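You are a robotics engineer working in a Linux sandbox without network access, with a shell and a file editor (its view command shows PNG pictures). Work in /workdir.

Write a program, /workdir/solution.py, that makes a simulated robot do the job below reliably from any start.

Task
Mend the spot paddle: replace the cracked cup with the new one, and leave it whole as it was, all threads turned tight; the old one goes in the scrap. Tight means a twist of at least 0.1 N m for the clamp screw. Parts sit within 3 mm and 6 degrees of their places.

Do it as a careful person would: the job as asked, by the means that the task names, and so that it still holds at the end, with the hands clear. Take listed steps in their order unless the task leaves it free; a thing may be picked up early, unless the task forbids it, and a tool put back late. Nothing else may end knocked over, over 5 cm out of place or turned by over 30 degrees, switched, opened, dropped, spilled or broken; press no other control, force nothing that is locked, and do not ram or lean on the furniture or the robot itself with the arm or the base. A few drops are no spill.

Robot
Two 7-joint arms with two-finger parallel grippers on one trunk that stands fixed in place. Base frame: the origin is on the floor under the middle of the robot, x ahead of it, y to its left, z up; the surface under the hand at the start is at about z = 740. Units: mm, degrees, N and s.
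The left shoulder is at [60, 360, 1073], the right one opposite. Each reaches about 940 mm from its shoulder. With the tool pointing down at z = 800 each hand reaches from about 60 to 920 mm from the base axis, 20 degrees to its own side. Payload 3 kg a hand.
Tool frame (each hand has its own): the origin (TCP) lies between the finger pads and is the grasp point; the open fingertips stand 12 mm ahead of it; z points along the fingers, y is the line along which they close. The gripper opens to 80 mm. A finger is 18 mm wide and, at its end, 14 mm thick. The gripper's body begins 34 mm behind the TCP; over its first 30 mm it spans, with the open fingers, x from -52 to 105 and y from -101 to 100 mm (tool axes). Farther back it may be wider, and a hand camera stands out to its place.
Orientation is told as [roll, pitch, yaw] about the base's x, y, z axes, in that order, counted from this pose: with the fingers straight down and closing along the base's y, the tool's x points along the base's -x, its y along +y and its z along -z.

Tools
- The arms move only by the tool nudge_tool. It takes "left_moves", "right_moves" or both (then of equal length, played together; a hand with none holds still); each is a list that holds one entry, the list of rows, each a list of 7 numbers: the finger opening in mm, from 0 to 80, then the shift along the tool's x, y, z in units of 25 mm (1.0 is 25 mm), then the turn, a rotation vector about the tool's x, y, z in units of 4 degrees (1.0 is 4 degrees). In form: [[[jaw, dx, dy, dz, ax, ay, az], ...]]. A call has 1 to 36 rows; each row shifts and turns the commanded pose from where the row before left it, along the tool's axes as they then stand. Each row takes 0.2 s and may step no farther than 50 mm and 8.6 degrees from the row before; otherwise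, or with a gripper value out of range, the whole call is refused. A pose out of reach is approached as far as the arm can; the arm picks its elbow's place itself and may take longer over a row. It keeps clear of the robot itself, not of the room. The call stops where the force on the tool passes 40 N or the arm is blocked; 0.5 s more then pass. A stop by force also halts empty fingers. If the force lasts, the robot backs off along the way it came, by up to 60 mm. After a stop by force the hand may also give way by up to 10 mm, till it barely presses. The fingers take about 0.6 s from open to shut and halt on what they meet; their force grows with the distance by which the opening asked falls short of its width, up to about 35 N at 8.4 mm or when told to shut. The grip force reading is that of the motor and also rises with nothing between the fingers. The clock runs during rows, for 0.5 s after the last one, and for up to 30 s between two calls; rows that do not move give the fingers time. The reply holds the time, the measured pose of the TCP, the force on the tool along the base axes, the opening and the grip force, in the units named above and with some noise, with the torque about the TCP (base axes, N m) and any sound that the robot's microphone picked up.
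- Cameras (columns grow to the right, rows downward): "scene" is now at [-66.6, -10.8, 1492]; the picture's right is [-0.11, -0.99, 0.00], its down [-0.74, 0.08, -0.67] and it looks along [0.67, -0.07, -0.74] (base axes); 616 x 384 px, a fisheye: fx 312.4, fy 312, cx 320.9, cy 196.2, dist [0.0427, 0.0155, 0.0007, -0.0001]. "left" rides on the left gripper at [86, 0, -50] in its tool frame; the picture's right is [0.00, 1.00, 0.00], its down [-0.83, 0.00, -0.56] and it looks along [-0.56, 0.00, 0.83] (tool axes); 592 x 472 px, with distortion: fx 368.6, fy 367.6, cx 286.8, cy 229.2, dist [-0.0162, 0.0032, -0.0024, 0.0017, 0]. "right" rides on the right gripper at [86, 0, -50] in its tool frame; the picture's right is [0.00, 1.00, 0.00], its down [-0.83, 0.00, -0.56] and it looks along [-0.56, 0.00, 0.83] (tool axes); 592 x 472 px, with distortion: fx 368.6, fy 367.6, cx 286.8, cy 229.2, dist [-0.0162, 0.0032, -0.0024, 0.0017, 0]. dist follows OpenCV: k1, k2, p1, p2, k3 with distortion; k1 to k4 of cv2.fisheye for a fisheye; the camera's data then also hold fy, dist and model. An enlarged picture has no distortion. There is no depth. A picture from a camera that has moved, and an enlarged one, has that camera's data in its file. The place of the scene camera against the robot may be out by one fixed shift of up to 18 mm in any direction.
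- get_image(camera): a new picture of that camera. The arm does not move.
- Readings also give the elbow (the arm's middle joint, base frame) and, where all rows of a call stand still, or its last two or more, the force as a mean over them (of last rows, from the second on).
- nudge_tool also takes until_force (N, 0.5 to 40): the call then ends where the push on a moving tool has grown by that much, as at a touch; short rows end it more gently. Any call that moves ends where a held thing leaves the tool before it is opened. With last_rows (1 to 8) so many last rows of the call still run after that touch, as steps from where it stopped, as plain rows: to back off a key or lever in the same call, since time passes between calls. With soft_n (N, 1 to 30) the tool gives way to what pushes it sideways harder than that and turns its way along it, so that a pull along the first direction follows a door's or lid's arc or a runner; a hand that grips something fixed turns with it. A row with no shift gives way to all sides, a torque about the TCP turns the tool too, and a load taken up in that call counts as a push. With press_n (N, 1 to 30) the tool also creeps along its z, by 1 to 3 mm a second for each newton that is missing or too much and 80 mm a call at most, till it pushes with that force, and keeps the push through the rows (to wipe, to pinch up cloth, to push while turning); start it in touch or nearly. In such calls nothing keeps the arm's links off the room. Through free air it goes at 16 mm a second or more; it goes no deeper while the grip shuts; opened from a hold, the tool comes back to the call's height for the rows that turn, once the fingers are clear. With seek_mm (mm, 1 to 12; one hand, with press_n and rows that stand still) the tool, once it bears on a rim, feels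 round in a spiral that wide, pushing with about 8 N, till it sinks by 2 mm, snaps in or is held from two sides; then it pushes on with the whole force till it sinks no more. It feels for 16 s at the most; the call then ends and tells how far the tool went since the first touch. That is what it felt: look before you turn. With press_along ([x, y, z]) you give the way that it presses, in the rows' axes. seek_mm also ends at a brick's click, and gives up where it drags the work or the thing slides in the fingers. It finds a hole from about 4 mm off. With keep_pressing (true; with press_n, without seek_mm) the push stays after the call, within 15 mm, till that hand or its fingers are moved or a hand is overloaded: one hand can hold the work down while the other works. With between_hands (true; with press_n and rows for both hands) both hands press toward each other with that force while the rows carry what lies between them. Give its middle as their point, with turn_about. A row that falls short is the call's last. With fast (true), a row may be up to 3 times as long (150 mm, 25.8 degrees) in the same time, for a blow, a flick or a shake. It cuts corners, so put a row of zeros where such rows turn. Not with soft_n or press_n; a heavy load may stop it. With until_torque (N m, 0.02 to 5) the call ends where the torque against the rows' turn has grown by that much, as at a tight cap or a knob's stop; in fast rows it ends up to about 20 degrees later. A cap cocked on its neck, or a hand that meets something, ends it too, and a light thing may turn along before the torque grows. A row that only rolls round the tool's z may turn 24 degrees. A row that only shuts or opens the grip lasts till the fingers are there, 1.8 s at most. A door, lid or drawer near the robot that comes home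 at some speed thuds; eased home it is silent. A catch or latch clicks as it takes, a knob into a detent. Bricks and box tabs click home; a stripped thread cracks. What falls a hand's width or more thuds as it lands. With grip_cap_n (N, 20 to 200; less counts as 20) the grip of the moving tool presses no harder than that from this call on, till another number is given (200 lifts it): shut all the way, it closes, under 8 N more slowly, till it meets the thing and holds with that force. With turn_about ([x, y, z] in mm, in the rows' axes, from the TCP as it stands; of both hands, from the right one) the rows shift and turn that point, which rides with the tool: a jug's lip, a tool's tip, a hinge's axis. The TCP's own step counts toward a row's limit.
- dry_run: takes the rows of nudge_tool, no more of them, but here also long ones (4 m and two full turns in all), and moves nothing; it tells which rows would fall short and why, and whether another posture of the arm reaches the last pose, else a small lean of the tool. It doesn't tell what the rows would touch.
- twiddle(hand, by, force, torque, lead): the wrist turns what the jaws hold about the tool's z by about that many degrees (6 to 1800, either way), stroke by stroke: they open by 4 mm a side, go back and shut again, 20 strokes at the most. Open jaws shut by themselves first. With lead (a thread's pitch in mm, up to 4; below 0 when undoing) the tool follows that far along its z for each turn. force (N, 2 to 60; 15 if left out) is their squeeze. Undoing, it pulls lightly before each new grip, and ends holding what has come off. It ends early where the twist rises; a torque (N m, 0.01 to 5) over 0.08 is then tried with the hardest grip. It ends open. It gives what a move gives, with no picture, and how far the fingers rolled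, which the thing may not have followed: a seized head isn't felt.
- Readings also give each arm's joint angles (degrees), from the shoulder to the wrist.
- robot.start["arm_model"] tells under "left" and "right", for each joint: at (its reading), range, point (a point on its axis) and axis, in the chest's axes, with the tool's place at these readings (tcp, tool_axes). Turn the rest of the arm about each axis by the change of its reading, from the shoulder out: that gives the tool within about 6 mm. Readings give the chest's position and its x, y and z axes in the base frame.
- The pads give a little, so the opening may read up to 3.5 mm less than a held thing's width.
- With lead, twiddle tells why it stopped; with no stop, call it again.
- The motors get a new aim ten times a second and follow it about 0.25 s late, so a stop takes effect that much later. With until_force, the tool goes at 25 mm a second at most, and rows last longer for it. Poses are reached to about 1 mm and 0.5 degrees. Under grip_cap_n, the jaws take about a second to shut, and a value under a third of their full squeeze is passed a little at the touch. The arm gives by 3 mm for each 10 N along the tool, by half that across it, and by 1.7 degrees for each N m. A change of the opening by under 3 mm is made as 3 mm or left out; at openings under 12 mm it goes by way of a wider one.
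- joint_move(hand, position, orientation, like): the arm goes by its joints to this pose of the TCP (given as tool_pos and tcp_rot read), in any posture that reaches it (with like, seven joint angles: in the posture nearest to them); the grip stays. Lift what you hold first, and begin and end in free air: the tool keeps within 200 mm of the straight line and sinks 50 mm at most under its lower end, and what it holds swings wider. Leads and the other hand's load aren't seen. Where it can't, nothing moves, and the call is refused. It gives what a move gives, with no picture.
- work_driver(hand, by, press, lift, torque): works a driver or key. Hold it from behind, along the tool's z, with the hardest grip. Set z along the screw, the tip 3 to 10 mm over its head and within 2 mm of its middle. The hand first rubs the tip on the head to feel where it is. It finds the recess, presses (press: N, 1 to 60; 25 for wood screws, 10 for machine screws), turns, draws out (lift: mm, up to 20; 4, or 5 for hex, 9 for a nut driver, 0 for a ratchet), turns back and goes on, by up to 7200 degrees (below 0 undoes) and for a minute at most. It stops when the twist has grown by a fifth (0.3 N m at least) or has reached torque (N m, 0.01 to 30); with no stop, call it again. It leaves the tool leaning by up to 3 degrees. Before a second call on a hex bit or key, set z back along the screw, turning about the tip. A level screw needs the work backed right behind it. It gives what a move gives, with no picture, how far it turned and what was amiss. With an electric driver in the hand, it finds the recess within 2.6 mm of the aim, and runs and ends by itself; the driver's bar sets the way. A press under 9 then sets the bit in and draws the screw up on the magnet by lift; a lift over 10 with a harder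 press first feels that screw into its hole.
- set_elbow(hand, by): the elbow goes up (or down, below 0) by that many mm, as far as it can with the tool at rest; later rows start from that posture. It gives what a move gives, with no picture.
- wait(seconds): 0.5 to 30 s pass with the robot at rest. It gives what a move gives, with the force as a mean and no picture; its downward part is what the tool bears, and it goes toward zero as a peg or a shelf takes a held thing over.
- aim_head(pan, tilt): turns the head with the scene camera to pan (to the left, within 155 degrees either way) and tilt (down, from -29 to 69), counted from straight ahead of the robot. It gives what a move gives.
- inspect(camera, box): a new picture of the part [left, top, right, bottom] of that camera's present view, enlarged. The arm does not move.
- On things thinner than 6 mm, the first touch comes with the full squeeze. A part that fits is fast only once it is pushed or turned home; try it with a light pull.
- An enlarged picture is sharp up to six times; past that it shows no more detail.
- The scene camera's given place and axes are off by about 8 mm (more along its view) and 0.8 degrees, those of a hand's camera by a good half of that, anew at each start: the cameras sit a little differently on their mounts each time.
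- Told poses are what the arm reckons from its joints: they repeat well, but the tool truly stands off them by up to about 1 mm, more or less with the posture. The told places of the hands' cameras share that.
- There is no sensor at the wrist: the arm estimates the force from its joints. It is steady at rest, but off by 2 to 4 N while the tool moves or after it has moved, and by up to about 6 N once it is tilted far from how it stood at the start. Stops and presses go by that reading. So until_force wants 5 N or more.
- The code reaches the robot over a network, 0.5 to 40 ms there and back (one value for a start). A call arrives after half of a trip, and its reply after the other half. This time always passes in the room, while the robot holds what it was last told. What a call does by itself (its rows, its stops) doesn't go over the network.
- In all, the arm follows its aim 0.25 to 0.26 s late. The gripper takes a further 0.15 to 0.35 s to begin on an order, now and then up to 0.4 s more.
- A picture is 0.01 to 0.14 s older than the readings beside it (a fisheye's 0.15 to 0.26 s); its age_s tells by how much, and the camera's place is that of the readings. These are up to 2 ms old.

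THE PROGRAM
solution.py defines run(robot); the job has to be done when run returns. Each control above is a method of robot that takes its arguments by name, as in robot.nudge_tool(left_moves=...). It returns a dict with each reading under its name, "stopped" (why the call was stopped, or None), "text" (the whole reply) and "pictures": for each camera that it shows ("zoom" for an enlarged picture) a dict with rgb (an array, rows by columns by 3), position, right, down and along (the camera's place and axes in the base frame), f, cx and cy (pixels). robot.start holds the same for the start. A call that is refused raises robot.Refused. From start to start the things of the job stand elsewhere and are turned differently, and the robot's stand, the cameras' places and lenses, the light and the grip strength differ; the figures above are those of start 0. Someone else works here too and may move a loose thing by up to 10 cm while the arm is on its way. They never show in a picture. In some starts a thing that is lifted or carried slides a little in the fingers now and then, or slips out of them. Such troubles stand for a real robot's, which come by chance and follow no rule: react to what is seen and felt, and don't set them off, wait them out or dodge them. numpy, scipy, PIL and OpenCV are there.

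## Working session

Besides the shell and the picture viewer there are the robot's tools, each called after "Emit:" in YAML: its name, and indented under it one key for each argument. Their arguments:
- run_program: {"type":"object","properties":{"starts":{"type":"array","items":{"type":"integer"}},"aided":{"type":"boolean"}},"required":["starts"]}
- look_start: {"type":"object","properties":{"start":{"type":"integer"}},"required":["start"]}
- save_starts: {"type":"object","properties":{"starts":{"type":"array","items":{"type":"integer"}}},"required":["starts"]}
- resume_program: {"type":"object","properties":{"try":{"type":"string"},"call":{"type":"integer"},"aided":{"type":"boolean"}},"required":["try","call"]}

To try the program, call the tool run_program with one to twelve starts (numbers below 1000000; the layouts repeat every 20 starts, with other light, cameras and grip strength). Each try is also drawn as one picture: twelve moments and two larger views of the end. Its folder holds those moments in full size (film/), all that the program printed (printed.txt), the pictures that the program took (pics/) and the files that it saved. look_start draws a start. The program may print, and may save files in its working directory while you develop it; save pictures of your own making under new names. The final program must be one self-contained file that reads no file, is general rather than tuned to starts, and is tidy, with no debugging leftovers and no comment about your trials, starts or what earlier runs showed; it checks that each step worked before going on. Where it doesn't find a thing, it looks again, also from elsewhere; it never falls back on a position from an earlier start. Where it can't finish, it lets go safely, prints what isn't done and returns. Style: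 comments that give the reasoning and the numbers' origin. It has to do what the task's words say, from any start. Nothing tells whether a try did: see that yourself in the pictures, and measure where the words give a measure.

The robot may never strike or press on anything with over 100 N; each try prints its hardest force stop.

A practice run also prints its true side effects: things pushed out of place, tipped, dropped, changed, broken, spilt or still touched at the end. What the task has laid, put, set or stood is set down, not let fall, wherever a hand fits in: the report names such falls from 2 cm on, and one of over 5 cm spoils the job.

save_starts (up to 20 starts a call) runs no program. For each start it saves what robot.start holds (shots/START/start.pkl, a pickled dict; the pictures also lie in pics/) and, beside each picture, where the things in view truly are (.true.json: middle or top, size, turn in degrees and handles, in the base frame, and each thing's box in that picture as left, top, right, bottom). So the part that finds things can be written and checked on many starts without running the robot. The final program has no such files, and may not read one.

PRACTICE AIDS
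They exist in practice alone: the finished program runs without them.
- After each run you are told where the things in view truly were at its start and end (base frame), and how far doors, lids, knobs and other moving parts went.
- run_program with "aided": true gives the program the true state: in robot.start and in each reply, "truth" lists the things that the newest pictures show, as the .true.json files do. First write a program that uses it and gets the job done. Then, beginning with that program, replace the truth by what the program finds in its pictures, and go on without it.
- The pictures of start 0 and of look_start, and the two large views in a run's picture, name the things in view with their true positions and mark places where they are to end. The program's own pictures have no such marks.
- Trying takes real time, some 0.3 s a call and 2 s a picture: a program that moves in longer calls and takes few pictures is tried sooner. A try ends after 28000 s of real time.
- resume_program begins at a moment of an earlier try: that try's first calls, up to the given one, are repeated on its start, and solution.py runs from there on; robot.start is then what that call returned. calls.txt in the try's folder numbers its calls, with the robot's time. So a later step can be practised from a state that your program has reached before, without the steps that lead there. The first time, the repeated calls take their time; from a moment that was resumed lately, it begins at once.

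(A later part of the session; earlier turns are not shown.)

Emit:
run_program:
  starts: [610,611,612,613,614,615,616,617,618,619]

```text
start 610: the program ran to its end; ended at 1135 s after 543 calls; force stops 1, the hardest at 44 N; side effects: none; picture: runs/068_start610/film.png
truly, at the start (base frame, mm): new cup middle [563.0, 223.0, 765.0], turned 171.0 degrees; clamp bar middle [405.0, -50.0, 801.0], turned -90.0 degrees; screw cover middle [405.0, -50.0, 813.0], turned -90.0 degrees; cracked cup middle [364.0, -50.0, 783.0], turned -90.0 degrees; scrap top [525.0, -190.0, 752.0], turned -90.0 degrees; red scrap tray middle [525.0, -190.0, 760.0], turned -90.0 degrees; cross screwdriver middle [385.0, -308.0, 763.0], turned 0.0 degrees; spot paddle leaflet middle [756.0, -105.0, 873.0], turned -82.0 degrees; spot paddle board middle [435.0, -50.0, 756.0], turned -90.0 degrees; paddle carrier middle [377.0, -50.0, 780.0], turned -90.0 degrees; yellow sorting bin middle [900.0, 345.0, 767.0], turned -90.0 degrees
truly, at the end (base frame, mm): new cup middle [365.0, -52.0, 783.0], turned -90.0 degrees; rubber pad strip middle [405.0, -52.0, 794.0], turned -89.0 degrees; clamp bar middle [405.0, -52.0, 801.0], turned -89.0 degrees; clamp screw middle [405.0, -87.0, 796.0], turned 79.0 degrees; screw cover middle [405.0, -51.0, 813.0], turned -90.0 degrees; cracked cup middle [525.0, -190.0, 769.0], turned 90.0 degrees; scrap top [525.0, -190.0, 752.0], turned -90.0 degrees; sponge middle [590.0, 720.0, 820.0]; disinfectant spray middle [580.0, 867.0, 917.0], turned 0.0 degrees; cross screwdriver middle [388.0, -307.0, 763.0], turned -1.0 degrees
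truly, parts that move: disinfectant spray trigger turns from 0 (shut) to 22 (open) degrees: -0 at the start, -0 to -0 on the way, -0 at the end
The paddle is mended.

start 611: the program ran to its end; ended at 1068 s after 529 calls; force stops 0; side effects: none; picture: runs/068_start611/film.png
truly, at the start (base frame, mm): new cup middle [545.0, 150.0, 765.0], turned -90.0 degrees; clamp bar middle [405.0, -50.0, 801.0], turned -90.0 degrees; screw cover middle [405.0, -50.0, 813.0], turned -90.0 degrees; cracked cup middle [364.0, -50.0, 783.0], turned -90.0 degrees; scrap top [525.0, -190.0, 752.0], turned -90.0 degrees; cross screwdriver middle [385.0, -308.0, 763.0], turned 0.0 degrees; spot paddle leaflet middle [733.0, -25.0, 873.0], turned -93.0 degrees; red scrap tray middle [525.0, -190.0, 760.0], turned -90.0 degrees; spot paddle board middle [435.0, -50.0, 756.0], turned -90.0 degrees; paddle carrier middle [377.0, -50.0, 780.0], turned -90.0 degrees
truly, at the end (base frame, mm): new cup middle [363.0, -51.0, 783.0], turned -90.0 degrees; rubber pad strip middle [403.0, -51.0, 794.0], turned -90.0 degrees; clamp bar middle [404.0, -51.0, 801.0], turned -90.0 degrees; clamp screw middle [403.0, -87.0, 796.0], turned 114.0 degrees; screw cover middle [403.0, -51.0, 813.0], turned -90.0 degrees; cracked cup middle [526.0, -190.0, 769.0], turned 180.0 degrees; scrap top [525.0, -190.0, 752.0], turned -90.0 degrees; sponge middle [590.0, 720.0, 820.0]; disinfectant spray middle [580.0, 867.0, 917.0], turned 0.0 degrees; cross screwdriver middle [389.0, -305.0, 763.0], turned 0.0 degrees
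truly, parts that move: disinfectant spray trigger turns from 0 (shut) to 22 (open) degrees: -0 at the start, -0 to -0 on the way, -0 at the end
The paddle is mended.

start 612: the program ran to its end; ended at 1110 s after 538 calls; force stops 1, the hardest at 40 N; side effects: none; picture: runs/068_start612/film.png
truly, at the start (base frame, mm): new cup middle [535.0, 118.0, 765.0], turned -173.0 degrees; clamp bar middle [405.0, 0.0, 801.0], turned -90.0 degrees; screw cover middle [405.0, 0.0, 813.0], turned -90.0 degrees; cracked cup middle [364.0, 0.0, 783.0], turned -90.0 degrees; scrap top [525.0, -140.0, 752.0], turned -90.0 degrees; red scrap tray middle [525.0, -140.0, 760.0], turned -90.0 degrees; cross screwdriver middle [385.0, -258.0, 763.0], turned 0.0 degrees; spot paddle leaflet middle [760.0, -50.0, 873.0], turned -87.0 degrees; spot paddle board middle [435.0, 0.0, 756.0], turned -90.0 degrees; paddle carrier middle [377.0, 0.0, 780.0], turned -90.0 degrees
truly, at the end (base frame, mm): new cup middle [364.0, -1.0, 783.0], turned -90.0 degrees; rubber pad strip middle [405.0, -1.0, 794.0], turned -90.0 degrees; clamp bar middle [405.0, -2.0, 801.0], turned -90.0 degrees; clamp screw middle [404.0, -37.0, 796.0], turned 103.0 degrees; screw cover middle [404.0, -1.0, 813.0], turned -90.0 degrees; cracked cup middle [525.0, -140.0, 769.0], turned 90.0 degrees; scrap top [525.0, -140.0, 752.0], turned -90.0 degrees; sponge middle [590.0, 770.0, 820.0]; disinfectant spray middle [580.0, 917.0, 917.0], turned 0.0 degrees
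The paddle is mended.

start 613: the program ran to its end; ended at 1086 s after 524 calls; force stops 0; side effects: none; picture: runs/068_start613/film.png
truly, at the start (base frame, mm): new cup middle [587.0, 167.0, 765.0], turned -164.0 degrees; rubber pad strip middle [455.0, -50.0, 794.0], turned -90.0 degrees; clamp bar middle [455.0, -50.0, 801.0], turned -90.0 degrees; screw cover middle [455.0, -50.0, 813.0], turned -90.0 degrees; cracked cup middle [414.0, -50.0, 783.0], turned -90.0 degrees; scrap top [575.0, -190.0, 752.0], turned -90.0 degrees; cross screwdriver middle [435.0, -308.0, 763.0], turned 0.0 degrees; red scrap tray middle [575.0, -190.0, 760.0], turned -90.0 degrees; paddle carrier middle [427.0, -50.0, 780.0], turned -90.0 degrees; spot paddle board middle [485.0, -50.0, 756.0], turned -90.0 degrees; spot paddle leaflet middle [810.0, -92.0, 873.0], turned -89.0 degrees
truly, at the end (base frame, mm): new cup middle [415.0, -50.0, 783.0], turned -90.0 degrees; rubber pad strip middle [456.0, -50.0, 794.0], turned -91.0 degrees; clamp bar middle [456.0, -50.0, 801.0], turned -91.0 degrees; clamp screw middle [456.0, -86.0, 796.0], turned 94.0 degrees; screw cover middle [456.0, -50.0, 813.0], turned -91.0 degrees; cracked cup middle [575.0, -190.0, 769.0], turned 90.0 degrees; scrap top [575.0, -190.0, 752.0], turned -90.0 degrees; sponge middle [640.0, 720.0, 820.0]; disinfectant spray middle [630.0, 867.0, 917.0], turned 0.0 degrees; cross screwdriver middle [439.0, -306.0, 763.0], turned -1.0 degrees
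truly, parts that move: disinfectant spray trigger turns from 0 (shut) to 22 (open) degrees: -0 at the start, -0 to -0 on the way, -0 at the end
The paddle is mended.

start 614: the program ran to its end; ended at 1091 s after 537 calls; force stops 0; side effects: none; picture: runs/068_start614/film.png
truly, at the start (base frame, mm): new cup middle [645.0, 200.0, 765.0], turned -90.0 degrees; clamp bar middle [505.0, 0.0, 801.0], turned -90.0 degrees; screw cover middle [505.0, 0.0, 813.0], turned -90.0 degrees; cracked cup middle [464.0, 0.0, 783.0], turned -90.0 degrees; scrap top [625.0, -140.0, 752.0], turned -90.0 degrees; cross screwdriver middle [485.0, -258.0, 763.0], turned 0.0 degrees; red scrap tray middle [625.0, -140.0, 760.0], turned -90.0 degrees; paddle carrier middle [477.0, 0.0, 780.0], turned -90.0 degrees; spot paddle board middle [535.0, 0.0, 756.0], turned -90.0 degrees; spot paddle leaflet middle [862.0, -47.0, 873.0], turned -80.0 degrees
truly, at the end (base frame, mm): new cup middle [464.0, -1.0, 783.0], turned -89.0 degrees; rubber pad strip middle [504.0, 0.0, 794.0], turned -89.0 degrees; clamp bar middle [505.0, 0.0, 801.0], turned -90.0 degrees; clamp screw middle [504.0, -36.0, 796.0], turned 89.0 degrees; screw cover middle [504.0, 0.0, 813.0], turned -90.0 degrees; cracked cup middle [626.0, -140.0, 769.0], turned -90.0 degrees; scrap top [625.0, -140.0, 752.0], turned -90.0 degrees; sponge middle [690.0, 770.0, 820.0]; disinfectant spray middle [680.0, 917.0, 917.0], turned 0.0 degrees
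The paddle is mended.

start 615: the program ran to its end; ended at 1121 s after 558 calls; force stops 0; side effects: none; picture: runs/068_start615/film.png
truly, at the start (base frame, mm): new cup middle [642.0, 149.0, 765.0], turned -21.0 degrees; rubber pad strip middle [505.0, 50.0, 794.0], turned -90.0 degrees; clamp bar middle [505.0, 50.0, 801.0], turned -90.0 degrees; screw cover middle [505.0, 50.0, 813.0], turned -90.0 degrees; cracked cup middle [464.0, 50.0, 783.0], turned -90.0 degrees; scrap top [625.0, -90.0, 752.0], turned -90.0 degrees; cross screwdriver middle [485.0, -208.0, 763.0], turned 0.0 degrees; red scrap tray middle [625.0, -90.0, 760.0], turned -90.0 degrees; paddle carrier middle [477.0, 50.0, 780.0], turned -90.0 degrees; spot paddle board middle [535.0, 50.0, 756.0], turned -90.0 degrees; spot paddle leaflet middle [832.0, 25.0, 873.0], turned -93.0 degrees
truly, at the end (base frame, mm): new cup middle [465.0, 50.0, 783.0], turned -90.0 degrees; rubber pad strip middle [505.0, 49.0, 794.0], turned -90.0 degrees; clamp bar middle [505.0, 50.0, 801.0], turned -90.0 degrees; clamp screw middle [505.0, 13.0, 796.0], turned 78.0 degrees; screw cover middle [505.0, 49.0, 813.0], turned -90.0 degrees; cracked cup middle [625.0, -90.0, 769.0], turned -90.0 degrees; scrap top [625.0, -90.0, 752.0], turned -90.0 degrees; sponge middle [690.0, 820.0, 820.0]
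truly, parts that move: disinfectant spray trigger turns from 0 (shut) to 22 (open) degrees: -0 at the start, -0 to -0 on the way, -0 at the end
Trying again: the pad strip slipped out of the fingers.
The paddle is mended.

start 616: the program ran to its end; ended at 1097 s after 539 calls; force stops 0; side effects: none; picture: runs/068_start616/film.png
truly, at the start (base frame, mm): new cup middle [528.0, 50.0, 765.0], turned -15.0 degrees; clamp bar middle [405.0, -50.0, 801.0], turned -90.0 degrees; screw cover middle [405.0, -50.0, 813.0], turned -90.0 degrees; cracked cup middle [364.0, -50.0, 783.0], turned -90.0 degrees; scrap top [525.0, -190.0, 752.0], turned -90.0 degrees; cross screwdriver middle [385.0, -308.0, 763.0], turned 0.0 degrees; red scrap tray middle [525.0, -190.0, 760.0], turned -90.0 degrees; spot paddle board middle [435.0, -50.0, 756.0], turned -90.0 degrees; paddle carrier middle [377.0, -50.0, 780.0], turned -90.0 degrees; spot paddle leaflet middle [749.0, -68.0, 873.0], turned -84.0 degrees
truly, at the end (base frame, mm): new cup middle [364.0, -49.0, 783.0], turned -90.0 degrees; rubber pad strip middle [404.0, -50.0, 794.0], turned -90.0 degrees; clamp bar middle [404.0, -49.0, 801.0], turned -90.0 degrees; clamp screw middle [404.0, -86.0, 796.0], turned 114.0 degrees; screw cover middle [404.0, -50.0, 813.0], turned -90.0 degrees; cracked cup middle [525.0, -189.0, 769.0], turned 0.0 degrees; scrap top [525.0, -190.0, 752.0], turned -90.0 degrees; sponge middle [590.0, 720.0, 820.0]; disinfectant spray middle [580.0, 867.0, 917.0], turned 0.0 degrees; cross screwdriver middle [389.0, -306.0, 763.0], turned -1.0 degrees
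truly, parts that move: disinfectant spray trigger turns from 0 (shut) to 22 (open) degrees: -0 at the start, -0 to -0 on the way, -0 at the end
The paddle is mended.

start 617: the program ran to its end; ended at 1112 s after 532 calls; force stops 0; side effects: none; picture: runs/068_start617/film.png
truly, at the start (base frame, mm): new cup middle [628.0, 41.0, 765.0], turned 81.0 degrees; rubber pad strip middle [505.0, -100.0, 794.0], turned -90.0 degrees; clamp bar middle [505.0, -100.0, 801.0], turned -90.0 degrees; screw cover middle [505.0, -100.0, 813.0], turned -90.0 degrees; cracked cup middle [465.0, -100.0, 783.0], turned -90.0 degrees; scrap top [625.0, -240.0, 752.0], turned -90.0 degrees; cross screwdriver middle [485.0, -358.0, 763.0], turned 0.0 degrees; paddle carrier middle [477.0, -100.0, 780.0], turned -90.0 degrees; red scrap tray middle [625.0, -240.0, 760.0], turned -90.0 degrees; spot paddle board middle [535.0, -100.0, 756.0], turned -90.0 degrees
truly, at the end (base frame, mm): new cup middle [464.0, -101.0, 783.0], turned -90.0 degrees; rubber pad strip middle [504.0, -101.0, 794.0], turned -90.0 degrees; clamp bar middle [504.0, -101.0, 801.0], turned -90.0 degrees; clamp screw middle [504.0, -137.0, 796.0], turned 66.0 degrees; screw cover middle [504.0, -101.0, 813.0], turned -90.0 degrees; cracked cup middle [626.0, -239.0, 769.0], turned 0.0 degrees; scrap top [625.0, -240.0, 752.0], turned -90.0 degrees; sponge middle [690.0, 670.0, 820.0]; disinfectant spray middle [680.0, 817.0, 917.0], turned 0.0 degrees; cross screwdriver middle [486.0, -355.0, 763.0], turned -1.0 degrees
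truly, parts that move: disinfectant spray trigger turns from 0 (shut) to 22 (open) degrees: -0 at the start, -0 to -0 on the way, -0 at the end
The paddle is mended.

start 618: the program ran to its end; ended at 1111 s after 524 calls; force stops 0; side effects: none; picture: runs/068_start618/film.png
truly, at the start (base frame, mm): new cup middle [535.0, 109.0, 765.0], turned 159.0 degrees; clamp bar middle [405.0, 50.0, 801.0], turned -90.0 degrees; screw cover middle [405.0, 50.0, 813.0], turned -90.0 degrees; cracked cup middle [364.0, 50.0, 783.0], turned -90.0 degrees; scrap top [525.0, -90.0, 752.0], turned -90.0 degrees; spot paddle leaflet middle [728.0, 102.0, 873.0], turned -92.0 degrees; red scrap tray middle [525.0, -90.0, 760.0], turned -90.0 degrees; cross screwdriver middle [385.0, -208.0, 763.0], turned 0.0 degrees; spot paddle board middle [435.0, 50.0, 756.0], turned -90.0 degrees; paddle carrier middle [377.0, 50.0, 780.0], turned -90.0 degrees; yellow sorting bin middle [900.0, 445.0, 767.0], turned -90.0 degrees
truly, at the end (base frame, mm): new cup middle [364.0, 50.0, 783.0], turned -90.0 degrees; rubber pad strip middle [405.0, 50.0, 794.0], turned -91.0 degrees; clamp bar middle [405.0, 50.0, 801.0], turned -89.0 degrees; clamp screw middle [405.0, 14.0, 796.0], turned 98.0 degrees; screw cover middle [405.0, 50.0, 813.0], turned -90.0 degrees; cracked cup middle [525.0, -89.0, 769.0], turned -90.0 degrees; scrap top [525.0, -90.0, 752.0], turned -90.0 degrees; sponge middle [590.0, 820.0, 820.0]; disinfectant spray middle [580.0, 967.0, 917.0], turned 0.0 degrees
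The paddle is mended.

start 619: the program ran to its end; ended at 1124 s after 551 calls; force stops 0; side effects: none; picture: runs/068_start619/film.png
truly, at the start (base frame, mm): new cup middle [640.0, 1.0, 765.0], turned -8.0 degrees; rubber pad strip middle [505.0, -50.0, 794.0], turned -90.0 degrees; clamp bar middle [505.0, -50.0, 801.0], turned -90.0 degrees; screw cover middle [505.0, -50.0, 813.0], turned -90.0 degrees; cracked cup middle [465.0, -50.0, 783.0], turned -90.0 degrees; scrap top [625.0, -190.0, 752.0], turned -90.0 degrees; cross screwdriver middle [485.0, -308.0, 763.0], turned 0.0 degrees; red scrap tray middle [625.0, -190.0, 760.0], turned -90.0 degrees; paddle carrier middle [477.0, -50.0, 780.0], turned -90.0 degrees; spot paddle board middle [535.0, -50.0, 756.0], turned -90.0 degrees; spot paddle leaflet middle [862.0, -98.0, 873.0], turned -89.0 degrees
truly, at the end (base frame, mm): new cup middle [465.0, -48.0, 783.0], turned -90.0 degrees; rubber pad strip middle [505.0, -48.0, 794.0], turned -89.0 degrees; clamp bar middle [504.0, -48.0, 801.0], turned -89.0 degrees; clamp screw middle [505.0, -84.0, 796.0], turned 97.0 degrees; screw cover middle [505.0, -48.0, 813.0], turned -90.0 degrees; cracked cup middle [624.0, -190.0, 769.0], turned 90.0 degrees; scrap top [625.0, -190.0, 752.0], turned -90.0 degrees; sponge middle [690.0, 720.0, 820.0]; disinfectant spray middle [680.0, 867.0, 917.0], turned 0.0 degrees; cross screwdriver middle [479.0, -306.0, 763.0], turned -1.0 degrees
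Trying again: the screwdriver slipped out of the fingers.
The paddle is mended.
```

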